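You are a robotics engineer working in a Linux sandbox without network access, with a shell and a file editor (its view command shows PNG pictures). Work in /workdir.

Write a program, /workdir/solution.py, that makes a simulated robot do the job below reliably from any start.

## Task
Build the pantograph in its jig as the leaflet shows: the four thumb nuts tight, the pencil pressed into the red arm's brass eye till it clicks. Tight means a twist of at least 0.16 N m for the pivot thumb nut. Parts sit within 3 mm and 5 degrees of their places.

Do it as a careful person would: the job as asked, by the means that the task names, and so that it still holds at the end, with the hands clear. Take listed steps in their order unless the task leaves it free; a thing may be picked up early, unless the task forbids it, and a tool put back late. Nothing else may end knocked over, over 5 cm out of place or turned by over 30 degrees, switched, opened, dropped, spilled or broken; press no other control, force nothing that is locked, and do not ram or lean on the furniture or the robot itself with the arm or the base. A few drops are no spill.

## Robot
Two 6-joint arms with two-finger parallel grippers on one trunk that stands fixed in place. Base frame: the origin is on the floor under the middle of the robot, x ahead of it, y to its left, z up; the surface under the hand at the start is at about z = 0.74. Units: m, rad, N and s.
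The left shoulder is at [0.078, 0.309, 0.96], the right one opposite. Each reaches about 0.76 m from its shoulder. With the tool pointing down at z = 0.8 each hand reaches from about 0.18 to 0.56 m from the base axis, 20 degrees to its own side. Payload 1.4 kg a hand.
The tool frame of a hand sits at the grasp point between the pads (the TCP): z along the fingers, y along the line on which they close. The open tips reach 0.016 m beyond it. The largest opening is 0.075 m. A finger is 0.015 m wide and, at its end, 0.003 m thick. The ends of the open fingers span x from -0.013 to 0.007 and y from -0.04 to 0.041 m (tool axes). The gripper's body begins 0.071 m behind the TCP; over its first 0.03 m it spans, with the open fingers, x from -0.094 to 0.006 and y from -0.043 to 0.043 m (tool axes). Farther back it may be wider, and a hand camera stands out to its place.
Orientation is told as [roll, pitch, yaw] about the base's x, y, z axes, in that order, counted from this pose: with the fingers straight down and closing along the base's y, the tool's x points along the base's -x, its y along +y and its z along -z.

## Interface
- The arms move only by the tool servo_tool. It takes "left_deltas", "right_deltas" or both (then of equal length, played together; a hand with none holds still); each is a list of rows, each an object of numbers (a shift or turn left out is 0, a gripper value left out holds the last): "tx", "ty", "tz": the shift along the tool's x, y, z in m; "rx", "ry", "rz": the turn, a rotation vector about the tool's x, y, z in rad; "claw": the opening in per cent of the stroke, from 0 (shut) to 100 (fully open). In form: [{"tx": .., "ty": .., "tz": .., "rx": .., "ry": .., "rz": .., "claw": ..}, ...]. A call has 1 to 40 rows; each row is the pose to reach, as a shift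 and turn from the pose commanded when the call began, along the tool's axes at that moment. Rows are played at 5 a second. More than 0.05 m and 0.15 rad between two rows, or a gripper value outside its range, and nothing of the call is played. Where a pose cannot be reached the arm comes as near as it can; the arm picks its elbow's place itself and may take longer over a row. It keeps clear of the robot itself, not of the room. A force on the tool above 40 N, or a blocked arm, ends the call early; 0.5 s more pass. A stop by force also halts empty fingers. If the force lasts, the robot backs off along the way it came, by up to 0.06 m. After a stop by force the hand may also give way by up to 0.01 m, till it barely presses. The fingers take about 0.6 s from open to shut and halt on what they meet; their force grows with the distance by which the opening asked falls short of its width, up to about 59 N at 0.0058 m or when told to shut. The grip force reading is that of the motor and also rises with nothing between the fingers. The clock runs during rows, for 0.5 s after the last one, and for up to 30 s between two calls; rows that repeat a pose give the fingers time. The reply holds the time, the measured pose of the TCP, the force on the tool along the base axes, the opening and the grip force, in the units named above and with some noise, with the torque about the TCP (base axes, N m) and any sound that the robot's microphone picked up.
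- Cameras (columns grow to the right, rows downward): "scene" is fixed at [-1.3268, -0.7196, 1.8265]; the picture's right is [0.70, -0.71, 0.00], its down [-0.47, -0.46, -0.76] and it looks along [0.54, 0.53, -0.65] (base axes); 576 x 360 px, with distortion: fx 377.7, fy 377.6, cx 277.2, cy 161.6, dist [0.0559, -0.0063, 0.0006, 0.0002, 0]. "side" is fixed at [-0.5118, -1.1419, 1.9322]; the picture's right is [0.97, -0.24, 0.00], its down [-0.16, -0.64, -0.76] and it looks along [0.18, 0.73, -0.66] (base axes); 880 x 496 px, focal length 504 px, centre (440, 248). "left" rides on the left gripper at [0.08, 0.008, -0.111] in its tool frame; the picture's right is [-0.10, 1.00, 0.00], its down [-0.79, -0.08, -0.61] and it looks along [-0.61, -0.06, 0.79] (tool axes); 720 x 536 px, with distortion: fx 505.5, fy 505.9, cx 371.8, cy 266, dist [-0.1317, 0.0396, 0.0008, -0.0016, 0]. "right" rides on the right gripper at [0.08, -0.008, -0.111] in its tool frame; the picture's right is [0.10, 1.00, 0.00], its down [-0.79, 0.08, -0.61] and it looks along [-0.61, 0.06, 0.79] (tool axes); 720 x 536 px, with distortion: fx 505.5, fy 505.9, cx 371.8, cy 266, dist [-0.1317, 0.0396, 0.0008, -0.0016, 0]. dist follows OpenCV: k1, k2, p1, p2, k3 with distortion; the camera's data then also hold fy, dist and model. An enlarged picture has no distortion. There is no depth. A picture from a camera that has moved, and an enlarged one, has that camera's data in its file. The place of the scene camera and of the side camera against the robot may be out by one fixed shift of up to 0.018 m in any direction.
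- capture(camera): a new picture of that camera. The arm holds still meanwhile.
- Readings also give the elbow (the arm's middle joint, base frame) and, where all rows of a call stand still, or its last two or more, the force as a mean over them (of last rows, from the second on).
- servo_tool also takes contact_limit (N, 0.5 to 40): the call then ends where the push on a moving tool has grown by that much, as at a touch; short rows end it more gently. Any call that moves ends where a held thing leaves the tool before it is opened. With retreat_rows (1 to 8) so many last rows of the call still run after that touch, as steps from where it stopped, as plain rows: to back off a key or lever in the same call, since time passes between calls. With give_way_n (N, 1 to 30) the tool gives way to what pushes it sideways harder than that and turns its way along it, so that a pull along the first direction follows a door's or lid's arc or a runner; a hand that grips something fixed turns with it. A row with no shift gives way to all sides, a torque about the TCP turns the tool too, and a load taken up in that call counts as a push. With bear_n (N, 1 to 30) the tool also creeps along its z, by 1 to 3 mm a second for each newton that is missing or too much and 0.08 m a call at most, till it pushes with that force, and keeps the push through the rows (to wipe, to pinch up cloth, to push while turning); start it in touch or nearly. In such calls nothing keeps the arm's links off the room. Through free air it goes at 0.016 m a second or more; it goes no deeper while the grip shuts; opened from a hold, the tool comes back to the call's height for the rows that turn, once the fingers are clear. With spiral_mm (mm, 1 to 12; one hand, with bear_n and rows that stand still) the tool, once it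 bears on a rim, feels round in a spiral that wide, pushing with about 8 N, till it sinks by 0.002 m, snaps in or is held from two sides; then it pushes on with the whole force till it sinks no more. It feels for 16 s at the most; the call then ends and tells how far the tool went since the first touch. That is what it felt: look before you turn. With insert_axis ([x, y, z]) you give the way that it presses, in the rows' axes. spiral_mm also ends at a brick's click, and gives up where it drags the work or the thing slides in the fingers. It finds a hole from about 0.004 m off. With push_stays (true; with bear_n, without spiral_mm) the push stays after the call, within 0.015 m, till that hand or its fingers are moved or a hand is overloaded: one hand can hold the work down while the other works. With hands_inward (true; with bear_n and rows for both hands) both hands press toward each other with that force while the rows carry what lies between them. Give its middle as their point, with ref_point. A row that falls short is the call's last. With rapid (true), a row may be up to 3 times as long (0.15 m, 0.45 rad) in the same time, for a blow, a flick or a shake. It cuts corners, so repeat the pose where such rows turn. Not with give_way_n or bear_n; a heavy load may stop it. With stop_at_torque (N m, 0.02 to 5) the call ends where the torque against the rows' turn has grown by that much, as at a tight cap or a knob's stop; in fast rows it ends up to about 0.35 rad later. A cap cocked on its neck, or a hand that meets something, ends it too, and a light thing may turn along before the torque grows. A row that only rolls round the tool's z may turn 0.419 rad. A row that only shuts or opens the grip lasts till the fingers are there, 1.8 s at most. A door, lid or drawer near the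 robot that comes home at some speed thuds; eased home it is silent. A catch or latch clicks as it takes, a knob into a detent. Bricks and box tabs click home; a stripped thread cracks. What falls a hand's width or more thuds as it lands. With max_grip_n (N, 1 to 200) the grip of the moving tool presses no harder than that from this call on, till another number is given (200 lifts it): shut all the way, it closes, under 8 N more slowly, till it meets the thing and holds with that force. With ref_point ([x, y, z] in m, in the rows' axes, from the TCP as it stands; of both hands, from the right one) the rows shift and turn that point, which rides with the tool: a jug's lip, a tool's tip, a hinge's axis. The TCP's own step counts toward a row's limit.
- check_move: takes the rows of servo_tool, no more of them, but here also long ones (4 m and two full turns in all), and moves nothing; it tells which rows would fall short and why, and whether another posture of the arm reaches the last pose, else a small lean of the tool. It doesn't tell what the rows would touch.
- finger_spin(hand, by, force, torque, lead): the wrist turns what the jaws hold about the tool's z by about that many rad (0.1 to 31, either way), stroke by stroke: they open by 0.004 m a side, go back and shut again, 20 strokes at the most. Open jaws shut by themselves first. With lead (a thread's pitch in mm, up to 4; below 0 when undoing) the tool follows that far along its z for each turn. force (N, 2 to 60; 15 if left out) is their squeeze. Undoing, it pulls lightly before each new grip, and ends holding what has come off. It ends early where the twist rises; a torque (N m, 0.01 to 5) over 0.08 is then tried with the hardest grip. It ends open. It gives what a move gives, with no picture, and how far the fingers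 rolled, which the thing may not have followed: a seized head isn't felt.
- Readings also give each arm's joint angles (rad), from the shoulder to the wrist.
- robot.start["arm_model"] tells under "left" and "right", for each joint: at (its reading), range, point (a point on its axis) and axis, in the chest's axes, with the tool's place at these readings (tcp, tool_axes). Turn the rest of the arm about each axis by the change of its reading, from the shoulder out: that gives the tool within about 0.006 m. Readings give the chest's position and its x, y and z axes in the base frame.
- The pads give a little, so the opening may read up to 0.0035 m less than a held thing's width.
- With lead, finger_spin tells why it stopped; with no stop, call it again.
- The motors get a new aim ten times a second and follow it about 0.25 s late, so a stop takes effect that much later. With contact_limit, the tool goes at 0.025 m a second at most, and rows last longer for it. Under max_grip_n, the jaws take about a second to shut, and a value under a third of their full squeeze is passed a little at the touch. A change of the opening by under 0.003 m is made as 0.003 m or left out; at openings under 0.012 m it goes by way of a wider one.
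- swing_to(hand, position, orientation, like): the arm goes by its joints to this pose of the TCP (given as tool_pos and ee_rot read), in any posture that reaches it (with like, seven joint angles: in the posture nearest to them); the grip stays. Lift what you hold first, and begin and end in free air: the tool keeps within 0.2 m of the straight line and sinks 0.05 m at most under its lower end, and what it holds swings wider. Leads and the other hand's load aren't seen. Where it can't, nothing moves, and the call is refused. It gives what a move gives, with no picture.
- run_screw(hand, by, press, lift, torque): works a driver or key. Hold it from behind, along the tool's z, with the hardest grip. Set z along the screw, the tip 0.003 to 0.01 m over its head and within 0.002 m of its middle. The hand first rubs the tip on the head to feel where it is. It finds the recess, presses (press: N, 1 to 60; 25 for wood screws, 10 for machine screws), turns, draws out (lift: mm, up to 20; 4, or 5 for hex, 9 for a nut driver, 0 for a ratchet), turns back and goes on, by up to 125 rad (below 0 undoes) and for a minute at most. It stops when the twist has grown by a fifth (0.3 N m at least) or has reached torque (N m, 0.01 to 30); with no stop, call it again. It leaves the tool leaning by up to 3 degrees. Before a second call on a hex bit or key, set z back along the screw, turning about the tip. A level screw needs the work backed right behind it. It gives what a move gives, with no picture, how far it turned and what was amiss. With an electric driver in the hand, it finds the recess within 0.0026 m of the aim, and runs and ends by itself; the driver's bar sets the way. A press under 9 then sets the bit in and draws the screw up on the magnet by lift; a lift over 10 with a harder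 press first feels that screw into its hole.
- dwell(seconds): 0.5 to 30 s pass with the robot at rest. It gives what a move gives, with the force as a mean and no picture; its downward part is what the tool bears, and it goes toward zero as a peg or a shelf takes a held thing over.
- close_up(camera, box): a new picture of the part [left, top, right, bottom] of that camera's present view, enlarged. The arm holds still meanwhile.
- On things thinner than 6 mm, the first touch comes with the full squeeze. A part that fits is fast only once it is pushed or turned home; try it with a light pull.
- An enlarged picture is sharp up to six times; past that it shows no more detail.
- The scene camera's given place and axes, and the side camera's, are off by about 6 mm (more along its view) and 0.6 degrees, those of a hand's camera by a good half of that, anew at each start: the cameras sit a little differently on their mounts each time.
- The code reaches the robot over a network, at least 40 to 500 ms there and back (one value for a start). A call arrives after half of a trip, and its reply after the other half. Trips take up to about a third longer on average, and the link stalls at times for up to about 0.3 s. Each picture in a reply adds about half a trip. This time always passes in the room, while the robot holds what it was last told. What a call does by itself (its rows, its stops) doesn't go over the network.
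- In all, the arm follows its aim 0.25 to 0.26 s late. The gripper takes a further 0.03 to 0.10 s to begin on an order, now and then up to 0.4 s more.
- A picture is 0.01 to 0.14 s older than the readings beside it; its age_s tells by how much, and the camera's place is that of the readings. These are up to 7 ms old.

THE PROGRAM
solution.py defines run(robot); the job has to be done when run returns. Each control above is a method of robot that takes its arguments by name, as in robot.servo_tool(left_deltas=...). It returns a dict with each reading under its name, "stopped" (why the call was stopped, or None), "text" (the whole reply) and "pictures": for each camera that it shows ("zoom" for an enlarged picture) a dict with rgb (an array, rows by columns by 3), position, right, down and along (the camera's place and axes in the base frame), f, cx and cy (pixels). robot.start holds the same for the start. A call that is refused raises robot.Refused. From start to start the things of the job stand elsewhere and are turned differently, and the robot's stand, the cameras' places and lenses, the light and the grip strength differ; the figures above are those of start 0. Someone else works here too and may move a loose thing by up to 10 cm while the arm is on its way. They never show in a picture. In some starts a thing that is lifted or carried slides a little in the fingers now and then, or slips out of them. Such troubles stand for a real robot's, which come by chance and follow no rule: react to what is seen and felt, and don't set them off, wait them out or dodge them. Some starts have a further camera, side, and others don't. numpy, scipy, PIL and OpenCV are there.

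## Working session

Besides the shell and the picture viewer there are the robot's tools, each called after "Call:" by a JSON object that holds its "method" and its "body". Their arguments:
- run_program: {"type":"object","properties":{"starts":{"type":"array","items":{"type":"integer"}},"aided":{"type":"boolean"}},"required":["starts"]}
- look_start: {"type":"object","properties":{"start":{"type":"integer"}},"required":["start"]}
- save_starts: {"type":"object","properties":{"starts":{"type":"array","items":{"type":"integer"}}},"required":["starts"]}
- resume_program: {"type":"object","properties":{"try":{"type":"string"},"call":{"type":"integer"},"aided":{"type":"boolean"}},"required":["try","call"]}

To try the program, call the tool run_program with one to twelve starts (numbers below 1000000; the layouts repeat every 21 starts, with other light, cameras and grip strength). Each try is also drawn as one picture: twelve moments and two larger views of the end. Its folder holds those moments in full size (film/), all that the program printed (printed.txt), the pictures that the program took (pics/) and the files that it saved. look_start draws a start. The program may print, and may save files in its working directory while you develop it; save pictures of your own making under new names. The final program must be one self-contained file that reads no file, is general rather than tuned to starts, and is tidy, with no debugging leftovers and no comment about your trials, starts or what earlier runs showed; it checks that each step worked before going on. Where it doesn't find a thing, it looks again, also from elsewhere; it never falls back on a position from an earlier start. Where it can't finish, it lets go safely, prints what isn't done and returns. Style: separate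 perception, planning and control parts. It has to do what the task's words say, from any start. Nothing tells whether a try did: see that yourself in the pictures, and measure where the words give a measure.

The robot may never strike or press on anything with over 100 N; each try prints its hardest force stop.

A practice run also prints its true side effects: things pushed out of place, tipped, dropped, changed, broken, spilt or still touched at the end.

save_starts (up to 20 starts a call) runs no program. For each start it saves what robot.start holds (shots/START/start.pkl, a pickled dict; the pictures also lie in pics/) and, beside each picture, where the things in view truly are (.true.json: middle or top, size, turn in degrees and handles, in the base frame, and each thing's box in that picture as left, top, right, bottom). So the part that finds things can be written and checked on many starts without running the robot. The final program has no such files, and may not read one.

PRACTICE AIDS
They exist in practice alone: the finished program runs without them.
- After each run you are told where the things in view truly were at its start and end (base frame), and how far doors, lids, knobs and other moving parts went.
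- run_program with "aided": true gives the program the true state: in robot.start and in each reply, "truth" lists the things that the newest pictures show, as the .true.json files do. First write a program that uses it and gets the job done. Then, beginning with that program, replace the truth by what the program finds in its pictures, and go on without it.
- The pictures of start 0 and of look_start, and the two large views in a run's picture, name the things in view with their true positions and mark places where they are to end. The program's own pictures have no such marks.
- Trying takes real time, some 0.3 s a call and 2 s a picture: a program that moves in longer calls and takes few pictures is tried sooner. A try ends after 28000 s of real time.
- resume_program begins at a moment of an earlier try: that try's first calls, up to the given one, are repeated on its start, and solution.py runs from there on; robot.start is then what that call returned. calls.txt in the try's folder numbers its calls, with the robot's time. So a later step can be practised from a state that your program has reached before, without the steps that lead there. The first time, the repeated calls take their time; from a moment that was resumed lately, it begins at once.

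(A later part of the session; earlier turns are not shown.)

Call:
{"method": "run_program", "body": {"starts": [0,1,2,3,4,5,6,7,8,9,10,11]}}

```text
start 0: the program ran to its end; ended at 2176 s after 1133 calls; force stops 0; side effects: none; picture: runs/043_start0/film.png
truly, at the start (base frame, m): pivot post middle [0.655, -0.379, 0.767], turned -139.0 degrees; tracer post middle [0.404, -0.336, 0.749], turned -14.0 degrees; pivot post middle [0.451, -0.109, 0.779], turned 30.0 degrees; pivot post middle [0.617, 0.023, 0.767], turned -125.0 degrees; anchor block middle [0.289, -0.43, 0.763], turned -24.0 degrees; anchor arm middle [0.43, 0.278, 0.759], turned 168.0 degrees; link arm middle [0.439, 0.318, 0.759], turned 168.0 degrees; pencil arm middle [0.447, 0.357, 0.759], turned 168.0 degrees; link arm middle [0.456, 0.396, 0.759], turned 168.0 degrees; pivot thumb nut middle [0.624, -0.248, 0.747], turned 178.0 degrees; pivot thumb nut middle [0.614, -0.308, 0.747], turned 130.0 degrees; pivot thumb nut middle [0.32, -0.314, 0.747], turned -70.0 degrees; pivot thumb nut middle [0.27, -0.158, 0.747], turned 70.0 degrees; pantograph pencil middle [0.381, -0.446, 0.783], turned -97.0 degrees; brass thumb nut middle [0.355, 0.56, 0.747], turned -90.0 degrees; side upright middle [0.46, 0.585, 0.845], turned -90.0 degrees
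truly, at the end (base frame, m): pivot post middle [0.557, -0.02, 0.771], turned -90.0 degrees; tracer post middle [0.343, -0.02, 0.771], turned 88.0 degrees; pivot post middle [0.45, -0.11, 0.771], turned -2.0 degrees; pivot post middle [0.45, 0.07, 0.771], turned -92.0 degrees; anchor block middle [0.343, 0.16, 0.767], turned 180.0 degrees; anchor arm middle [0.45, 0.07, 0.777], turned 140.0 degrees; link arm middle [0.397, -0.065, 0.777], turned 140.0 degrees; pencil arm middle [0.45, -0.11, 0.783], turned -140.0 degrees; link arm middle [0.396, 0.025, 0.783], turned -140.0 degrees; pivot thumb nut middle [0.45, -0.11, 0.793], turned 129.0 degrees; pivot thumb nut middle [0.557, -0.02, 0.793], turned 98.0 degrees; pivot thumb nut middle [0.45, 0.07, 0.793], turned -48.0 degrees; pivot thumb nut middle [0.343, -0.02, 0.793], turned 30.0 degrees; pantograph pencil middle [0.381, -0.446, 0.783], turned -97.0 degrees; pencil stand middle [0.381, -0.446, 0.762], turned -97.0 degrees; side upright middle [0.46, 0.585, 0.845], turned -90.0 degrees
                                                                                                                                                                                                                                                                                                                                                                                                                                                                                                                                                                                                                                                                                                                                                                                                                                                                                                                                                                                                                                                                                                                                                                                                                                                                                                                                                                                          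                                                                                                                                                                                                                                                                                                                                                                                                                                                                                                                                                                                                                                                                                                                                                                                                                                                                                                                                                                                                                                                                                                  RESULT 2176s {'right': 1, 'right nut': 4, 'tracer nut': 4} undone ['right nut', 'tracer nut', 'pencil']

start 1: the program ran to its end; ended at 751 s after 437 calls; force stops 2, the hardest at 42 N; side effects: none; picture: runs/043_start1/film.png
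truly, at the start (base frame, m): pivot post middle [0.662, -0.073, 0.767], turned -110.0 degrees; tracer post middle [0.331, -0.348, 0.749], turned 130.0 degrees; pivot post middle [0.404, -0.282, 0.767], turned -15.0 degrees; pivot post middle [0.644, -0.43, 0.767], turned -164.0 degrees; anchor block middle [0.619, -0.208, 0.763], turned -94.0 degrees; anchor arm middle [0.414, 0.329, 0.759], turned 166.0 degrees; link arm middle [0.424, 0.368, 0.759], turned 166.0 degrees; pencil arm middle [0.433, 0.407, 0.759], turned 166.0 degrees; link arm middle [0.442, 0.446, 0.759], turned 166.0 degrees; pivot thumb nut middle [0.371, -0.326, 0.747], turned 71.0 degrees; pivot thumb nut middle [0.301, -0.415, 0.747], turned -74.0 degrees; pivot thumb nut middle [0.51, -0.214, 0.747], turned 128.0 degrees; pivot thumb nut middle [0.734, -0.313, 0.747], turned -58.0 degrees; pantograph pencil middle [0.457, -0.427, 0.783], turned -82.0 degrees; arm rest middle [0.428, 0.388, 0.748], turned -104.0 degrees; post holder middle [0.515, -0.305, 0.749], turned -90.0 degrees
truly, at the end (base frame, m): pivot post middle [0.45, -0.06, 0.771], turned -90.0 degrees; tracer post middle [0.343, 0.03, 0.771], turned 90.0 degrees; pivot post middle [0.45, 0.12, 0.771], turned -91.0 degrees; anchor block middle [0.342, 0.21, 0.767], turned 0.0 degrees; anchor arm middle [0.414, 0.329, 0.759], turned 166.0 degrees; link arm middle [0.424, 0.368, 0.759], turned 166.0 degrees; pencil arm middle [0.433, 0.407, 0.759], turned 166.0 degrees; link arm middle [0.442, 0.446, 0.759], turned 166.0 degrees; pivot thumb nut middle [0.371, -0.326, 0.747], turned 71.0 degrees; pivot thumb nut middle [0.301, -0.415, 0.747], turned -74.0 degrees; pivot thumb nut middle [0.51, -0.214, 0.747], turned 128.0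 degrees; pivot thumb nut middle [0.734, -0.313, 0.747], turned -58.0 degrees; pantograph pencil middle [0.457, -0.427, 0.783], turned -82.0 degrees; side upright middle [0.46, 0.635, 0.845], turned -90.0 degrees; pencil stand middle [0.457, -0.427, 0.762], turned -82.0 degrees; brass thumb nut middle [0.355, 0.61, 0.747], turned -90.0 degrees
                                                                                                                                                                                                                                                                                                                                                                                                                                                                                                                                                                                                                                                                                                                                                                                                                                                                                                                                                                                                                                                                                                                                                                                                                                                                                                                                                                                                                                                                                                                                                                                                                                                                                                                                                                                                                                                                                                                                                                                                                                                                                                                                      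                                                                                                                                                                                                                                                                                    RESULT 751s {'anchor': 4, 'tracer': 2} undone ['anchor', 'yellow arm', 'lower link', 'red arm', 'upper link', 'far nut', 'left nut', 'right nut', 'tracer nut', 'pencil']

start 2: the program ran to its end; ended at 489 s after 257 calls; force stops 0; side effects: none; picture: runs/043_start2/film.png
truly, at the start (base frame, m): pivot post middle [0.759, -0.074, 0.767], turned -139.0 degrees; tracer post middle [0.423, -0.196, 0.749], turned 96.0 degrees; pivot post middle [0.65, -0.066, 0.767], turned -115.0 degrees; pivot post middle [0.592, -0.122, 0.767], turned 155.0 degrees; anchor block middle [0.4, -0.285, 0.763], turned -13.0 degrees; anchor arm middle [0.466, 0.417, 0.759], turned 156.0 degrees; link arm middle [0.482, 0.453, 0.759], turned 156.0 degrees; pencil arm middle [0.498, 0.49, 0.759], turned 156.0 degrees; link arm middle [0.514, 0.527, 0.759], turned 156.0 degrees; pivot thumb nut middle [0.335, 0.046, 0.747], turned -175.0 degrees; pivot thumb nut middle [0.676, -0.265, 0.747], turned -5.0 degrees; pivot thumb nut middle [0.351, -0.163, 0.747], turned 162.0 degrees; pivot thumb nut middle [0.341, -0.044, 0.747], turned -148.0 degrees; pantograph pencil middle [0.494, -0.315, 0.783], turned -65.0 degrees; pencil stand middle [0.494, -0.315, 0.762], turned -65.0 degrees; arm rest middle [0.49, 0.472, 0.748], turned -114.0 degrees
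truly, at the end (base frame, m): pivot post middle [0.759, -0.074, 0.767], turned -139.0 degrees; tracer post middle [0.423, -0.196, 0.749], turned 96.0 degrees; pivot post middle [0.5, 0.04, 0.771], turned -90.0 degrees; pivot post middle [0.607, 0.13, 0.771], turned 179.0 degrees; anchor block middle [0.4, -0.285, 0.763], turned -13.0 degrees; anchor arm middle [0.466, 0.417, 0.759], turned 156.0 degrees; link arm middle [0.482, 0.453, 0.759], turned 156.0 degrees; pencil arm middle [0.498, 0.49, 0.759], turned 156.0 degrees; link arm middle [0.514, 0.527, 0.759], turned 156.0 degrees; pivot thumb nut middle [0.335, 0.046, 0.747], turned -175.0 degrees; pivot thumb nut middle [0.676, -0.265, 0.747], turned -5.0 degrees; pivot thumb nut middle [0.351, -0.163, 0.747], turned 162.0 degrees; pivot thumb nut middle [0.341, -0.044, 0.747], turned -148.0 degrees; pantograph pencil middle [0.494, -0.315, 0.783], turned -65.0 degrees; arm rest middle [0.49, 0.472, 0.748], turned -114.0 degrees; pencil stand middle [0.494, -0.315, 0.762], turned -65.0 degrees
                                                                                                                                                                                                                                                                                                                                                                                                                                                                                                                                                                                                                                                                                                                                                                                                                                                                                                                                                                                                                                                                                                                                                                                                                                                                                                                                                                                  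                                                                                                                                                                                                                                                                                                                                                                                                                                                                                                                                                                                                                                                                                                                                                                                                                                                                                                                                                                                                                           RESULT 489s {'far': 1, 'left': 4} undone ['left', 'anchor', 'tracer', 'yellow arm', 'lower link', 'red arm', 'upper link', 'far nut', 'left nut', 'right nut', 'tracer nut', 'pencil']

start 3: the program ran to its end; ended at 2515 s after 1125 calls; force stops 6, the hardest at 40 N; side effects: none; picture: runs/043_start3/film.png
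truly, at the start (base frame, m): pivot post middle [0.413, -0.383, 0.767], turned -116.0 degrees; tracer post middle [0.436, -0.251, 0.749], turned 122.0 degrees; pivot post middle [0.717, -0.293, 0.767], turned -14.0 degrees; pivot post middle [0.378, -0.332, 0.749], turned -22.0 degrees; anchor block middle [0.326, 0.138, 0.763], turned -138.0 degrees; anchor arm middle [0.443, 0.357, 0.759], turned 180.0 degrees; link arm middle [0.443, 0.397, 0.759], turned 180.0 degrees; pencil arm middle [0.443, 0.437, 0.759], turned 180.0 degrees; link arm middle [0.443, 0.477, 0.759], turned 180.0 degrees; pivot thumb nut middle [0.427, -0.186, 0.747], turned 175.0 degrees; pivot thumb nut middle [0.418, -0.281, 0.747], turned -162.0 degrees; pivot thumb nut middle [0.346, -0.253, 0.747], turned 37.0 degrees; pivot thumb nut middle [0.622, -0.369, 0.747], turned 67.0 degrees; pantograph pencil middle [0.485, -0.351, 0.783], turned -104.0 degrees; arm rest middle [0.443, 0.417, 0.748], turned -90.0 degrees; brass thumb nut middle [0.405, 0.66, 0.747], turned -90.0 degrees
truly, at the end (base frame, m): pivot post middle [0.607, 0.08, 0.771], turned -92.0 degrees; tracer post middle [0.393, 0.08, 0.771], turned 178.0 degrees; pivot post middle [0.5, 0.17, 0.771], turned -2.0 degrees; pivot post middle [0.5, -0.01, 0.771], turned 88.0 degrees; anchor block middle [0.393, 0.26, 0.767], turned -90.0 degrees; anchor arm middle [0.501, 0.17, 0.777], turned 140.0 degrees; link arm middle [0.446, 0.035, 0.777], turned 140.0 degrees; pencil arm middle [0.499, -0.01, 0.783], turned -140.0 degrees; link arm middle [0.446, 0.125, 0.783], turned -140.0 degrees; pivot thumb nut middle [0.607, 0.08, 0.793], turned 130.0 degrees; pivot thumb nut middle [0.393, 0.08, 0.793], turned 163.0 degrees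; pivot thumb nut middle [0.5, 0.17, 0.793], turned 10.0 degrees; pivot thumb nut middle [0.5, -0.01, 0.793], turned 16.0 degrees; pantograph pencil middle [0.485, -0.351, 0.783], turned -104.0 degrees; arm rest middle [0.443, 0.417, 0.748], turned -90.0 degrees; pencil stand middle [0.485, -0.351, 0.762], turned -104.0 degrees
                                                                                                                                                                                                                                                                                                                                                                                                                                                                                                                                                                                                                                                                                                                                                                                                                                                                                                                                                                                                                                                                                                                                                                                                                                                                                                                                                                                                                                                                                                                                                                                                                                                                                                                                                                                                                                                                                                                                                                                                                                                                                                                                                      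                                                                                                                                                                                                                                                                                                                                        RESULT 2515s {'tracer': 2, 'far nut': 4, 'left nut': 1, 'tracer nut': 2} undone ['far nut', 'pencil']

start 4: the program ran to its end; ended at 703 s after 348 calls; force stops 1, the hardest at 40 N; side effects: none; picture: runs/043_start4/film.png
truly, at the start (base frame, m): pivot post middle [0.721, -0.389, 0.767], turned -29.0 degrees; tracer post middle [0.751, -0.222, 0.749], turned -165.0 degrees; pivot post middle [0.579, -0.261, 0.767], turned 107.0 degrees; pivot post middle [0.453, -0.27, 0.767], turned 13.0 degrees; anchor block middle [0.81, -0.268, 0.763], turned -150.0 degrees; anchor arm middle [0.565, 0.259, 0.759], turned 179.0 degrees; link arm middle [0.565, 0.299, 0.759], turned 179.0 degrees; pencil arm middle [0.566, 0.339, 0.759], turned 179.0 degrees; link arm middle [0.566, 0.379, 0.759], turned 179.0 degrees; pivot thumb nut middle [0.737, -0.443, 0.747], turned 18.0 degrees; pivot thumb nut middle [0.446, -0.476, 0.747], turned -36.0 degrees; pivot thumb nut middle [0.491, -0.332, 0.747], turned 172.0 degrees; pivot thumb nut middle [0.373, -0.063, 0.747], turned -100.0 degrees; pantograph pencil middle [0.43, -0.413, 0.783], turned -111.0 degrees; brass thumb nut middle [0.455, 0.56, 0.747], turned -90.0 degrees; pencil stand middle [0.43, -0.413, 0.762], turned -111.0 degrees
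truly, at the end (base frame, m): pivot post middle [0.55, 0.07, 0.771], turned 0.0 degrees; tracer post middle [0.712, -0.225, 0.749], turned 102.0 degrees; pivot post middle [0.55, -0.11, 0.771], turned 90.0 degrees; pivot post middle [0.657, -0.02, 0.771], turned -1.0 degrees; anchor block middle [0.443, 0.16, 0.767], turned -90.0 degrees; anchor arm middle [0.565, 0.259, 0.759], turned 179.0 degrees; link arm middle [0.565, 0.299, 0.759], turned 179.0 degrees; pencil arm middle [0.566, 0.339, 0.759], turned 179.0 degrees; link arm middle [0.566, 0.379, 0.759], turned 179.0 degrees; pivot thumb nut middle [0.737, -0.443, 0.747], turned 18.0 degrees; pivot thumb nut middle [0.446, -0.476, 0.747], turned -36.0 degrees; pivot thumb nut middle [0.491, -0.332, 0.747], turned 172.0 degrees; pivot thumb nut middle [0.373, -0.063, 0.747], turned -100.0 degrees; pantograph pencil middle [0.43, -0.413, 0.783], turned -111.0 degrees; pencil stand middle [0.43, -0.413, 0.762], turned -111.0 degrees; brass thumb nut middle [0.455, 0.56, 0.747], turned -90.0 degrees
                                                                                                                                                                                                                                                                                                                                                                                                                                                                                                                                                                                                                                                                                                                                                                                                                                                                                                                                                                                                                                                                                                                                                                                                                                                                                                                                                                               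                                                                                                                                                                                                                                                                                                                                                                                                                                                                                                                                                                                                                                                                                                                                                                                                                                                                                                                                                                                                                                           RESULT 703s {'anchor': 1, 'tracer': 4} undone ['tracer', 'yellow arm', 'lower link', 'red arm', 'upper link', 'far nut', 'left nut', 'right nut', 'tracer nut', 'pencil']

start 5: the program ran to its end; ended at 815 s after 427 calls; force stops 0; side effects: none; picture: runs/043_start5/film.png
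truly, at the start (base frame, m): pivot post middle [0.285, -0.412, 0.767], turned 118.0 degrees; tracer post middle [0.538, -0.245, 0.757], turned 91.0 degrees; pivot post middle [0.399, -0.291, 0.767], turned 51.0 degrees; pivot post middle [0.416, -0.334, 0.767], turned -117.0 degrees; anchor block middle [0.346, -0.323, 0.763], turned 9.0 degrees; anchor arm middle [0.55, 0.263, 0.759], turned -166.0 degrees; link arm middle [0.54, 0.302, 0.759], turned -166.0 degrees; pencil arm middle [0.531, 0.341, 0.759], turned -166.0 degrees; link arm middle [0.522, 0.38, 0.759], turned -166.0 degrees; pivot thumb nut middle [0.287, -0.331, 0.747], turned -72.0 degrees; pivot thumb nut middle [0.269, -0.068, 0.747], turned 131.0 degrees; pivot thumb nut middle [0.437, -0.474, 0.747], turned 33.0 degrees; pivot thumb nut middle [0.66, -0.291, 0.747], turned 46.0 degrees; pantograph pencil middle [0.517, -0.473, 0.783], turned -87.0 degrees; brass thumb nut middle [0.355, 0.56, 0.747], turned -90.0 degrees; side upright middle [0.46, 0.585, 0.845], turned -90.0 degrees
truly, at the end (base frame, m): pivot post middle [0.45, -0.11, 0.771], turned 180.0 degrees; tracer post middle [0.365, 0.054, 0.769], turned -168.0 degrees; pivot post middle [0.557, -0.02, 0.771], turned 90.0 degrees; pivot post middle [0.45, 0.07, 0.771], turned -90.0 degrees; anchor block middle [0.343, 0.16, 0.767], turned -180.0 degrees; anchor arm middle [0.55, 0.263, 0.759], turned -166.0 degrees; link arm middle [0.54, 0.302, 0.759], turned -166.0 degrees; pencil arm middle [0.531, 0.341, 0.759], turned -166.0 degrees; link arm middle [0.522, 0.38, 0.759], turned -166.0 degrees; pivot thumb nut middle [0.287, -0.331, 0.747], turned -72.0 degrees; pivot thumb nut middle [0.269, -0.068, 0.747], turned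 131.0 degrees; pivot thumb nut middle [0.437, -0.474, 0.747], turned 33.0 degrees; pivot thumb nut middle [0.66, -0.291, 0.747], turned 46.0 degrees; pantograph pencil middle [0.517, -0.473, 0.783], turned -87.0 degrees; side upright middle [0.46, 0.585, 0.845], turned -90.0 degrees; brass thumb nut middle [0.355, 0.56, 0.747], turned -90.0 degrees
                                                                                                                                                                                                                                                                                                                                                                                                                                                                                                                                                                                                                                                                                                                                                                                                                                                                                                                                                                                                                                                                                                                                                                                                                                                                                                                                                                                                                                                                                                                                                                                                                                                                                                                                                                                                                                                                                                                                                                                                                                                                                                                                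                                                                                                                                                                                                                                                                                RESULT 815s {'anchor': 4, 'tracer': 4} undone ['anchor', 'tracer', 'yellow arm', 'lower link', 'red arm', 'upper link', 'far nut', 'left nut', 'right nut', 'tracer nut', 'pencil']

start 6: the program ran to its end; ended at 525 s after 227 calls; force stops 0; side effects: none; picture: runs/043_start6/film.png
truly, at the start (base frame, m): pivot post middle [0.704, -0.07, 0.767], turned -96.0 degrees; tracer post middle [0.626, -0.207, 0.749], turned 74.0 degrees; pivot post middle [0.739, -0.038, 0.749], turned 62.0 degrees; pivot post middle [0.424, -0.248, 0.767], turned -113.0 degrees; anchor block middle [0.737, -0.339, 0.763], turned 158.0 degrees; anchor arm middle [0.555, 0.305, 0.759], turned 180.0 degrees; link arm middle [0.555, 0.345, 0.759], turned 180.0 degrees; pencil arm middle [0.555, 0.385, 0.759], turned 180.0 degrees; link arm middle [0.555, 0.425, 0.759], turned 180.0 degrees; pivot thumb nut middle [0.593, -0.384, 0.747], turned -19.0 degrees; pivot thumb nut middle [0.405, -0.427, 0.747], turned -120.0 degrees; pivot thumb nut middle [0.392, -0.191, 0.747], turned 69.0 degrees; pivot thumb nut middle [0.374, -0.308, 0.747], turned -121.0 degrees; pantograph pencil middle [0.515, -0.395, 0.783], turned -90.0 degrees; pencil stand middle [0.515, -0.395, 0.762], turned -90.0 degrees; brass thumb nut middle [0.455, 0.61, 0.747], turned -90.0 degrees
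truly, at the end (base frame, m): pivot post middle [0.704, -0.07, 0.767], turned -96.0 degrees; tracer post middle [0.626, -0.207, 0.749], turned 74.0 degrees; pivot post middle [0.739, -0.038, 0.749], turned 62.0 degrees; pivot post middle [0.657, 0.03, 0.771], turned -90.0 degrees; anchor block middle [0.737, -0.339, 0.763], turned 158.0 degrees; anchor arm middle [0.555, 0.305, 0.759], turned 180.0 degrees; link arm middle [0.555, 0.345, 0.759], turned 180.0 degrees; pencil arm middle [0.555, 0.385, 0.759], turned 180.0 degrees; link arm middle [0.555, 0.425, 0.759], turned 180.0 degrees; pivot thumb nut middle [0.593, -0.384, 0.747], turned -19.0 degrees; pivot thumb nut middle [0.405, -0.427, 0.747], turned -120.0 degrees; pivot thumb nut middle [0.392, -0.191, 0.747], turned 69.0 degrees; pivot thumb nut middle [0.374, -0.308, 0.747], turned -121.0 degrees; pantograph pencil middle [0.515, -0.395, 0.783], turned -90.0 degrees; pencil stand middle [0.515, -0.395, 0.762], turned -90.0 degrees; brass thumb nut middle [0.455, 0.61, 0.747], turned -90.0 degrees
                                                                                                                                                                                                                                                                                                                                                                                                                                                                                                                                                                                                                                                                                                                                                                                                                                                                                                                                                                                                                                                                                                                                                                                                                                                                                                                                                                       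                                                                                                                                                                                                                                                                                                                                                                                                                                                                                                                                                                                                                                                                                                                                                                                                                                                                                                                                                                                                                           RESULT 525s {'left': 4, 'right': 4} undone ['left', 'right', 'anchor', 'tracer', 'yellow arm', 'lower link', 'red arm', 'upper link', 'far nut', 'left nut', 'right nut', 'tracer nut', 'pencil']

start 7: the program ran to its end; ended at 2397 s after 1042 calls; force stops 0; side effects: none; picture: runs/043_start7/film.png
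truly, at the start (base frame, m): pivot post middle [0.355, -0.392, 0.767], turned -41.0 degrees; tracer post middle [0.694, -0.36, 0.749], turned -59.0 degrees; pivot post middle [0.359, -0.301, 0.767], turned 150.0 degrees; pivot post middle [0.676, -0.27, 0.767], turned -115.0 degrees; anchor block middle [0.492, -0.446, 0.763], turned 133.0 degrees; anchor arm middle [0.39, 0.278, 0.759], turned 167.0 degrees; link arm middle [0.399, 0.317, 0.759], turned 167.0 degrees; pencil arm middle [0.408, 0.356, 0.759], turned 167.0 degrees; link arm middle [0.416, 0.395, 0.759], turned 167.0 degrees; pivot thumb nut middle [0.303, -0.37, 0.747], turned 109.0 degrees; pivot thumb nut middle [0.308, -0.282, 0.747], turned -30.0 degrees; pivot thumb nut middle [0.609, -0.438, 0.747], turned -117.0 degrees; pivot thumb nut middle [0.403, -0.278, 0.747], turned 173.0 degrees; pantograph pencil middle [0.416, -0.453, 0.783], turned -67.0 degrees; pencil stand middle [0.416, -0.453, 0.762], turned -67.0 degrees; post holder middle [0.515, -0.355, 0.749], turned -90.0 degrees
truly, at the end (base frame, m): pivot post middle [0.557, -0.02, 0.771], turned 0.0 degrees; tracer post middle [0.343, -0.02, 0.771], turned 88.0 degrees; pivot post middle [0.45, 0.07, 0.771], turned 178.0 degrees; pivot post middle [0.45, -0.11, 0.771], turned -92.0 degrees; anchor block middle [0.343, 0.16, 0.767], turned -180.0 degrees; anchor arm middle [0.45, 0.07, 0.777], turned 140.0 degrees; link arm middle [0.397, -0.065, 0.777], turned 140.0 degrees; pencil arm middle [0.449, -0.11, 0.783], turned -140.0 degrees; link arm middle [0.396, 0.025, 0.783], turned -140.0 degrees; pivot thumb nut middle [0.343, -0.02, 0.793], turned 69.0 degrees; pivot thumb nut middle [0.45, -0.11, 0.793], turned -76.0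 degrees; pivot thumb nut middle [0.45, 0.07, 0.793], turned -137.0 degrees; pivot thumb nut middle [0.557, -0.02, 0.793], turned 130.0 degrees; pantograph pencil middle [0.342, -0.199, 0.786], turned -15.0 degrees; side upright middle [0.46, 0.585, 0.845], turned -90.0 degrees; pencil stand middle [0.416, -0.454, 0.762], turned -67.0 degrees
                                                                                                                                                                                                                                                                                                                                                                                                                                                                                                                                                                                                                                                                                                                                                                                                                                                                                                                                                                                                                                                                                                                                                                                                                                                                                                                                                                                                                                                                                                                                                                                                                                                                                                                                                                                                                                                                                                                                                                                                                                                                                                                                       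                                                                                                                                                                                                                                                                                                                                                                                                                    RESULT 2396s {'tracer nut': 2} undone []

start 8: the program ran to its end; ended at 1761 s after 947 calls; force stops 2, the hardest at 40 N; side effects: pg holder was pushed out of place; picture: runs/043_start8/film.png
truly, at the start (base frame, m): pivot post middle [0.394, -0.133, 0.767], turned 61.0 degrees; tracer post middle [0.482, -0.271, 0.749], turned 35.0 degrees; pivot post middle [0.444, -0.238, 0.767], turned -90.0 degrees; pivot post middle [0.751, 0.095, 0.767], turned -173.0 degrees; anchor block middle [0.376, -0.014, 0.763], turned -18.0 degrees; anchor arm middle [0.472, 0.417, 0.759], turned 156.0 degrees; link arm middle [0.488, 0.454, 0.759], turned 156.0 degrees; pencil arm middle [0.505, 0.49, 0.759], turned 156.0 degrees; link arm middle [0.521, 0.526, 0.759], turned 156.0 degrees; pivot thumb nut middle [0.714, -0.108, 0.747], turned -71.0 degrees; pivot thumb nut middle [0.752, -0.304, 0.747], turned -10.0 degrees; pivot thumb nut middle [0.402, -0.204, 0.747], turned 68.0 degrees; pantograph pencil middle [0.6, -0.309, 0.783], turned -94.0 degrees; arm rest middle [0.497, 0.472, 0.748], turned -114.0 degrees; pencil stand middle [0.6, -0.309, 0.762], turned -94.0 degrees
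truly, at the end (base frame, m): pivot post middle [0.657, 0.13, 0.771], turned 88.0 degrees; tracer post middle [0.442, 0.13, 0.771], turned -90.0 degrees; pivot post middle [0.55, 0.22, 0.771], turned -2.0 degrees; pivot post middle [0.55, 0.04, 0.771], turned 178.0 degrees; anchor block middle [0.443, 0.31, 0.767], turned 90.0 degrees; anchor arm middle [0.55, 0.22, 0.777], turned 140.0 degrees; link arm middle [0.496, 0.175, 0.783], turned -141.0 degrees; pencil arm middle [0.549, 0.04, 0.783], turned -140.0 degrees; link arm middle [0.496, 0.085, 0.777], turned 140.0 degrees; pivot thumb nut middle [0.55, 0.04, 0.793], turned -116.0 degrees; pivot thumb nut middle [0.74, -0.299, 0.753], turned 43.0 degrees; pivot thumb nut middle [0.657, 0.13, 0.793], turned -4.0 degrees; pantograph pencil middle [0.574, -0.306, 0.783], turned -99.0 degrees; arm rest middle [0.497, 0.472, 0.748], turned -114.0 degrees; brass thumb nut middle [0.455, 0.71, 0.747], turned -90.0 degrees; pencil stand middle [0.574, -0.306, 0.762], turned -95.0 degrees
                                                                                                                                                                                                                                                                                                                                                                                                                                                                                                                                                                                                                                                                                                                                                                                                                                                                                                                                                                                                                                                                                                                                                                                                                                                                                                                                                                                                 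                                                                                                                                                                                                                                                                                                                                                                                                                                                                                                                                                                                                                                                                                                                                                                                                                                                                                                                                                                                                                                                                                                                       RESULT 1761s {'anchor': 1, 'tracer nut': 4} undone ['tracer nut', 'pencil']

start 9: the program ran to its end; ended at 2059 s after 979 calls; force stops 0; side effects: none; picture: runs/043_start9/film.png
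truly, at the start (base frame, m): pivot post middle [0.607, -0.375, 0.767], turned 165.0 degrees; tracer post middle [0.627, -0.101, 0.749], turned 140.0 degrees; pivot post middle [0.414, -0.362, 0.767], turned 0.0 degrees; pivot post middle [0.6, -0.274, 0.767], turned 135.0 degrees; anchor block middle [0.675, -0.414, 0.763], turned 47.0 degrees; anchor arm middle [0.565, 0.248, 0.759], turned 176.0 degrees; link arm middle [0.568, 0.288, 0.759], turned 176.0 degrees; pencil arm middle [0.571, 0.328, 0.759], turned 176.0 degrees; link arm middle [0.574, 0.368, 0.759], turned 176.0 degrees; pivot thumb nut middle [0.361, -0.334, 0.747], turned -49.0 degrees; pivot thumb nut middle [0.535, -0.269, 0.747], turned 131.0 degrees; pivot thumb nut middle [0.497, -0.454, 0.747], turned 129.0 degrees; pivot thumb nut middle [0.302, -0.287, 0.747], turned -157.0 degrees; pantograph pencil middle [0.354, -0.424, 0.783], turned -117.0 degrees; pencil stand middle [0.354, -0.424, 0.762], turned -117.0 degrees; brass thumb nut middle [0.355, 0.56, 0.747], turned -90.0 degrees
truly, at the end (base frame, m): pivot post middle [0.45, -0.11, 0.771], turned 178.0 degrees; tracer post middle [0.343, -0.02, 0.771], turned 88.0 degrees; pivot post middle [0.45, 0.07, 0.771], turned 88.0 degrees; pivot post middle [0.557, -0.02, 0.771], turned 90.0 degrees; anchor block middle [0.343, 0.16, 0.767], turned -180.0 degrees; anchor arm middle [0.45, 0.07, 0.777], turned 140.0 degrees; link arm middle [0.396, 0.025, 0.783], turned -140.0 degrees; pencil arm middle [0.45, -0.11, 0.783], turned -140.0 degrees; link arm middle [0.397, -0.065, 0.777], turned 140.0 degrees; pivot thumb nut middle [0.557, -0.02, 0.793], turned -74.0 degrees; pivot thumb nut middle [0.343, -0.02, 0.793], turned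 61.0 degrees; pivot thumb nut middle [0.45, 0.07, 0.793], turned 116.0 degrees; pivot thumb nut middle [0.45, -0.11, 0.793], turned 148.0 degrees; pantograph pencil middle [0.354, -0.424, 0.783], turned -117.0 degrees; pencil stand middle [0.354, -0.424, 0.762], turned -117.0 degrees; side upright middle [0.46, 0.585, 0.845], turned -90.0 degrees
                                                                                                                                                                                                                                                                                                                                                                                                                                                                                                                                                                                                                                                                                                                                                                                                                                                                                                                                                                                                                                                                                                                                                                                                                                                                                                                                                                                                                                                                                                                                                                                                                                                                                                                                                                                                                                                                                                                                                                                                                                                                                                                                  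                                                                                                                                                                                                                                                                                                                RESULT 2059s {'far': 1, 'yellow arm': 1, 'left nut': 4, 'right nut': 4, 'tracer nut': 4} undone ['left nut', 'right nut', 'tracer nut', 'pencil']

start 10: the program ran to its end; ended at 2463 s after 1302 calls; force stops 0; side effects: none; picture: runs/043_start10/film.png
truly, at the start (base frame, m): pivot post middle [0.78, -0.371, 0.767], turned -22.0 degrees; tracer post middle [0.697, 0.041, 0.749], turned -76.0 degrees; pivot post middle [0.516, -0.224, 0.767], turned -85.0 degrees; pivot post middle [0.419, -0.369, 0.767], turned 92.0 degrees; anchor block middle [0.338, -0.303, 0.763], turned 96.0 degrees; anchor arm middle [0.519, 0.315, 0.759], turned -165.0 degrees; link arm middle [0.508, 0.353, 0.759], turned -165.0 degrees; pencil arm middle [0.498, 0.392, 0.759], turned -165.0 degrees; link arm middle [0.488, 0.431, 0.759], turned -165.0 degrees; pivot thumb nut middle [0.672, -0.148, 0.747], turned 137.0 degrees; pivot thumb nut middle [0.367, -0.376, 0.747], turned 158.0 degrees; pivot thumb nut middle [0.344, -0.145, 0.747], turned 52.0 degrees; pivot thumb nut middle [0.347, -0.246, 0.747], turned -165.0 degrees; pantograph pencil middle [0.42, -0.277, 0.783], turned -63.0 degrees; arm rest middle [0.503, 0.373, 0.748], turned -75.0 degrees; brass thumb nut middle [0.405, 0.61, 0.747], turned -90.0 degrees
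truly, at the end (base frame, m): pivot post middle [0.5, -0.061, 0.772], turned 90.0 degrees; tracer post middle [0.393, 0.03, 0.771], turned -92.0 degrees; pivot post middle [0.607, 0.03, 0.774], turned -91.0 degrees; pivot post middle [0.5, 0.12, 0.773], turned 180.0 degrees; anchor block middle [0.393, 0.21, 0.767], turned -90.0 degrees; anchor arm middle [0.5, 0.12, 0.778], turned 140.0 degrees; link arm middle [0.446, -0.016, 0.778], turned 139.0 degrees; pencil arm middle [0.501, -0.062, 0.784], turned -139.0 degrees; link arm middle [0.446, 0.075, 0.784], turned -140.0 degrees; pivot thumb nut middle [0.5, -0.063, 0.799], turned -143.0 degrees; pivot thumb nut middle [0.5, 0.12, 0.794], turned 169.0 degrees; pivot thumb nut middle [0.392, 0.03, 0.793], turned 25.0 degrees; pivot thumb nut middle [0.606, 0.03, 0.795], turned 161.0 degrees; pantograph pencil middle [0.42, -0.277, 0.783], turned -63.0 degrees; brass thumb nut middle [0.405, 0.61, 0.747], turned -90.0 degrees; pencil stand middle [0.42, -0.277, 0.762], turned -63.0 degrees
                                                                                                                                                                                                                                                                                                                                                                                                                                                                                                                                                                                                                                                                                                                                                                                                                                                                                                                                                                                                                                                                                                                                                                                                                                                                                                                                                                                           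                                                                                                                                                                                                                                                                                                                                                                                                                                                                                                                                                                                                                                                                                                                                                                                                                                                                                                                                                                                                                                                                       RESULT 2463s {'right': 2, 'anchor': 1, 'tracer': 3, 'right nut': 4, 'tracer nut': 4} undone ['right nut', 'tracer nut', 'pencil']

start 11: the program ran to its end; ended at 2021 s after 970 calls; force stops 1, the hardest at 40 N; side effects: none; picture: runs/043_start11/film.png
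truly, at the start (base frame, m): pivot post middle [0.637, -0.311, 0.767], turned 28.0 degrees; tracer post middle [0.403, -0.407, 0.749], turned 107.0 degrees; pivot post middle [0.547, -0.3, 0.767], turned -58.0 degrees; pivot post middle [0.607, -0.354, 0.767], turned -5.0 degrees; anchor block middle [0.378, -0.344, 0.763], turned 76.0 degrees; anchor arm middle [0.457, 0.206, 0.759], turned -165.0 degrees; link arm middle [0.447, 0.244, 0.759], turned -165.0 degrees; pencil arm middle [0.436, 0.283, 0.759], turned -165.0 degrees; link arm middle [0.425, 0.321, 0.759], turned -165.0 degrees; pivot thumb nut middle [0.653, -0.107, 0.747], turned -59.0 degrees; pivot thumb nut middle [0.311, -0.425, 0.747], turned 75.0 degrees; pivot thumb nut middle [0.66, -0.461, 0.747], turned -64.0 degrees; pivot thumb nut middle [0.454, -0.313, 0.747], turned 153.0 degrees; pantograph pencil middle [0.41, -0.518, 0.783], turned -75.0 degrees; brass thumb nut middle [0.355, 0.51, 0.747], turned -90.0 degrees; side upright middle [0.46, 0.535, 0.845], turned -90.0 degrees
truly, at the end (base frame, m): pivot post middle [0.45, -0.16, 0.773], turned 88.0 degrees; tracer post middle [0.342, -0.07, 0.771], turned 88.0 degrees; pivot post middle [0.45, 0.02, 0.774], turned -2.0 degrees; pivot post middle [0.557, -0.07, 0.775], turned -2.0 degrees; anchor block middle [0.343, 0.11, 0.767], turned -180.0 degrees; anchor arm middle [0.45, 0.02, 0.779], turned 140.0 degrees; link arm middle [0.396, -0.025, 0.784], turned -140.0 degrees; pencil arm middle [0.45, -0.16, 0.784], turned -140.0 degrees; link arm middle [0.396, -0.115, 0.778], turned 140.0 degrees; pivot thumb nut middle [0.342, -0.07, 0.793], turned -114.0 degrees; pivot thumb nut middle [0.557, -0.07, 0.797], turned 94.0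 degrees; pivot thumb nut middle [0.449, -0.16, 0.794], turned -105.0 degrees; pivot thumb nut middle [0.449, 0.02, 0.795], turned 30.0 degrees; pantograph pencil middle [0.342, -0.25, 0.785], turned -45.0 degrees; side upright middle [0.46, 0.535, 0.845], turned -90.0 degrees; brass thumb nut middle [0.355, 0.51, 0.747], turned -90.0 degrees
                                                                                                                                                                                                                                                                                                                                                                                                                                                                                                                                                                                                                                                                                                                                                                                                                                                                                                                                                                                                                                                                                                                                                                                                                                                                                                                                                                                                                                                                                                                                                                                                                                                                                                                                                                                                                                                                                                                                                                                                                                                                                                                                       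                                                                                                                                                                                                                                                                                                                                                             RESULT 2021s {'right': 1, 'anchor': 1, 'tracer': 2, 'yellow arm': 1, 'tracer nut': 1} undone []
```

```bash
cd /workdir; for s in 0 1 2 3 4 5 6 7 8 9 10 11; do d=runs/043_start$s; echo $s $(stat -c %y $d/ck_0.pkl | cut -c12-19) $(stat -c %y $d/log.pkl | cut -c12-19) $(ls $d/pics/*.png | wc -l); done; sed -i 's/ *RESULT/RESULT/' runs/043_start*/printed.txt; for s in 0 1 2 3 4 5 6 7 8 9 10 11; do echo "== $s"; grep -v '^\[' runs/043_start$s/printed.txt | cut -c1-150 | uniq -c; done; df -h /workdir | tail -1
```

```text
0 00:15:29 241
1 23:34:15 144
2 23:26:35 82
3 00:18:15 207
4 23:30:55 111
5 23:35:33 155
6 23:26:25 92
7 00:16:38 183
8 00:02:32 183
9 00:07:28 204
10 00:17:22 288
11 00:07:46 205
== 0
      1 right: the pivot post is not where it was
      2 right nut: the right arm was stopped: stopped in row 16 (right hand): the held thing left the tool; the commanded pose is now the measured one
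      1 tracer nut: the thumb nut does not sit in its place
      1 tracer nut: the thumb nut does not go over its studs
      1 right nut: the right arm was stopped: stopped in row 14 (right hand): the held thing left the tool; the commanded pose is now the measured one
      1 right nut: the right arm was stopped: stopped in row 13 (right hand): the held thing left the tool; the commanded pose is now the measured one
      1 tracer nut: the thumb nut does not go over its studs
      1 tracer nut: the left arm was stopped: stopped in row 14 (left hand): the held thing left the tool; the commanded pose is now the measured one
      1 RESULT 2176s {'right': 1, 'right nut': 4, 'tracer nut': 4} undone ['right nut', 'tracer nut', 'pencil']
== 1
      1 anchor: the right arm was stopped: stopped in row 1 (right hand): the force on the tool passed its limit at 40 N (the readings are from after the stop
      1 anchor: the anchor block is not where it was
      1 tracer: the tracer post is not where it was
      1 tracer: the left arm was stopped: stopped in row 21 (left hand): the force on the tool passed its limit at 42 N (the readings are from after the stop)
      2 anchor: no anchor block is found
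      1 RESULT 751s {'anchor': 4, 'tracer': 2} undone ['anchor', 'yellow arm', 'lower link', 'red arm', 'upper link', 'far nut', 'left nut', 'right nut', 'tra
== 2
      1 far: the pivot post does not go into its socket
      2 left: the pivot post is not where it was
      2 left: the pivot post cannot be brought to its place
      1 RESULT 489s {'far': 1, 'left': 4} undone ['left', 'anchor', 'tracer', 'yellow arm', 'lower link', 'red arm', 'upper link', 'far nut', 'left nut', 'rig
== 3
      1 tracer: the left arm was stopped: stopped in row 20 (left hand): the force on the tool passed its limit at 40 N (the readings are from after the stop)
      1 tracer: the tracer post is not where it was
      1 far nut: the left arm was stopped: stopped in row 1 (left hand): the arm was blocked (hand on something outside); the commanded pose is now the measur
      1 far nut: the left arm was stopped: stopped in row 7 (left hand): the force on the tool passed its limit at 40 N (the readings are from after the stop)
      1 left nut: the left arm was stopped: stopped in row 6 (left hand): the force on the tool passed its limit at 40 N (the readings are from after the stop
      2 tracer nut: the nut is not down on the arms
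      1 far nut: the left arm was stopped: stopped in row 14 (left hand): the held thing left the tool; the commanded pose is now the measured one
      1 far nut: the left arm was stopped: stopped in row 13 (left hand): the held thing left the tool; the commanded pose is now the measured one
      1 RESULT 2515s {'tracer': 2, 'far nut': 4, 'left nut': 1, 'tracer nut': 2} undone ['far nut', 'pencil']
== 4
      1 anchor: the anchor block cannot be brought to its place
      1 tracer: the right arm was stopped: stopped in row 7 (right hand): the force on the tool passed its limit at 40 N (the readings are from after the stop
      3 tracer: the tracer post is not where it was
      1 RESULT 703s {'anchor': 1, 'tracer': 4} undone ['tracer', 'yellow arm', 'lower link', 'red arm', 'upper link', 'far nut', 'left nut', 'right nut', 'tra
== 5
      1 anchor: the anchor block does not sit in its place
      1 anchor: the anchor block is not where it was
      2 tracer: the tracer post is not where it was
      2 anchor: no anchor block is found
      2 tracer: the tracer post is not where it was
      1 RESULT 815s {'anchor': 4, 'tracer': 4} undone ['anchor', 'tracer', 'yellow arm', 'lower link', 'red arm', 'upper link', 'far nut', 'left nut', 'right 
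== 6
      2 left: the pivot post cannot be brought to its place
      1 right: the pivot post cannot be brought to its place
      1 right: the pivot post is not where it was
      2 left: the pivot post cannot be brought to its place
      1 right: the pivot post is not where it was
      1 right: the pivot post cannot be brought to its place
      1 RESULT 525s {'left': 4, 'right': 4} undone ['left', 'right', 'anchor', 'tracer', 'yellow arm', 'lower link', 'red arm', 'upper link', 'far nut', 'left
== 7
      2 tracer nut: the nut is not down on the arms
      1 RESULT 2396s {'tracer nut': 2} undone []
== 8
      1 anchor: the anchor block is not where it was
      1 tracer nut: the thumb nut is not where it was
      1 tracer nut: the right arm was stopped: stopped in row 8 (right hand): the arm was blocked (hand on something outside); the commanded pose is now the m
      1 tracer nut: the right arm was stopped: stopped in row 6 (right hand): the force on the tool passed its limit at 40 N (the readings are from after the 
      1 tracer nut: the thumb nut cannot be brought to its place
      1 RESULT 1761s {'anchor': 1, 'tracer nut': 4} undone ['tracer nut', 'pencil']
== 9
      1 far: the pivot post is not where it was
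      1 yellow arm: the anchor arm does not sit in its place
      1 left nut: the right arm was stopped: stopped in row 5 (right hand): the held thing left the tool; the commanded pose is now the measured one
      1 left nut: the left arm was stopped: stopped in row 16 (left hand): the held thing left the tool; the commanded pose is now the measured one
      1 right nut: the right arm was stopped: stopped in row 15 (right hand): the held thing left the tool; the commanded pose is now the measured one
      1 right nut: the right arm was stopped: stopped in row 17 (right hand): the held thing left the tool; the commanded pose is now the measured one
      1 tracer nut: the right arm was stopped: stopped in row 15 (right hand): the held thing left the tool; the commanded pose is now the measured one
      1 tracer nut: the left arm was stopped: stopped in row 17 (left hand): the held thing left the tool; the commanded pose is now the measured one
      1 left nut: the left arm was stopped: stopped in row 17 (left hand): the held thing left the tool; the commanded pose is now the measured one
      1 left nut: the left arm was stopped: stopped in row 16 (left hand): the held thing left the tool; the commanded pose is now the measured one
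      1 right nut: the nut does not come tight
      1 right nut: the right arm was stopped: stopped in row 17 (right hand): the held thing left the tool; the commanded pose is now the measured one
      1 tracer nut: the left arm was stopped: stopped in row 15 (left hand): the held thing left the tool; the commanded pose is now the measured one
      1 tracer nut: the right arm was stopped: stopped in row 16 (right hand): the held thing left the tool; the commanded pose is now the measured one
      1 RESULT 2059s {'far': 1, 'yellow arm': 1, 'left nut': 4, 'right nut': 4, 'tracer nut': 4} undone ['left nut', 'right nut', 'tracer nut', 'pencil']
== 10
      1 right: the fingers closed to 0.0000 m on the pivot post
      1 right: the pivot post does not go into its socket
      1 anchor: the anchor block is not where it was
      1 tracer: the tracer post cannot be brought to its place
      2 tracer: the tracer post is not where it was
      1 right nut: the nut does not come tight
      1 right nut: the right arm was stopped: stopped in row 10 (right hand): the held thing left the tool; the commanded pose is now the measured one
      1 tracer nut: the thumb nut does not go over its studs
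      1 tracer nut: the nut is not down on the arms
      2 right nut: the nut does not come tight
      1 tracer nut: the right arm was stopped: stopped in row 16 (right hand): the arm was blocked (hand on something outside); the commanded pose is now the 
      1 tracer nut: the left arm was stopped: stopped in row 14 (left hand): the held thing left the tool; the commanded pose is now the measured one
      1 RESULT 2463s {'right': 2, 'anchor': 1, 'tracer': 3, 'right nut': 4, 'tracer nut': 4} undone ['right nut', 'tracer nut', 'pencil']
== 11
      1 right: the pivot post is not where it was
      1 anchor: the right arm was stopped: stopped in row 1 (right hand): the force on the tool passed its limit at 40 N (the readings are from after the stop
      2 tracer: the tracer post is not where it was
      1 yellow arm: the anchor arm does not sit in its place
      1 tracer nut: the nut is not down on the arms
      1 RESULT 2021s {'right': 1, 'anchor': 1, 'tracer': 2, 'yellow arm': 1, 'tracer nut': 1} undone []
/dev/vda        252G  4.6G   77G   6% /stat: cannot statx 'runs/043_start0/ck_0.pkl': No such file or directory
stat: cannot statx 'runs/043_start1/ck_0.pkl': No such file or directory
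stat: cannot statx 'runs/043_start2/ck_0.pkl': No such file or directory
stat: cannot statx 'runs/043_start3/ck_0.pkl': No such file or directory
stat: cannot statx 'runs/043_start4/ck_0.pkl': No such file or directory
stat: cannot statx 'runs/043_start5/ck_0.pkl': No such file or directory
stat: cannot statx 'runs/043_start6/ck_0.pkl': No such file or directory
stat: cannot statx 'runs/043_start7/ck_0.pkl': No such file or directory
stat: cannot statx 'runs/043_start8/ck_0.pkl': No such file or directory
stat: cannot statx 'runs/043_start9/ck_0.pkl': No such file or directory
stat: cannot statx 'runs/043_start10/ck_0.pkl': No such file or directory
stat: cannot statx 'runs/043_start11/ck_0.pkl': No such file or directory
```

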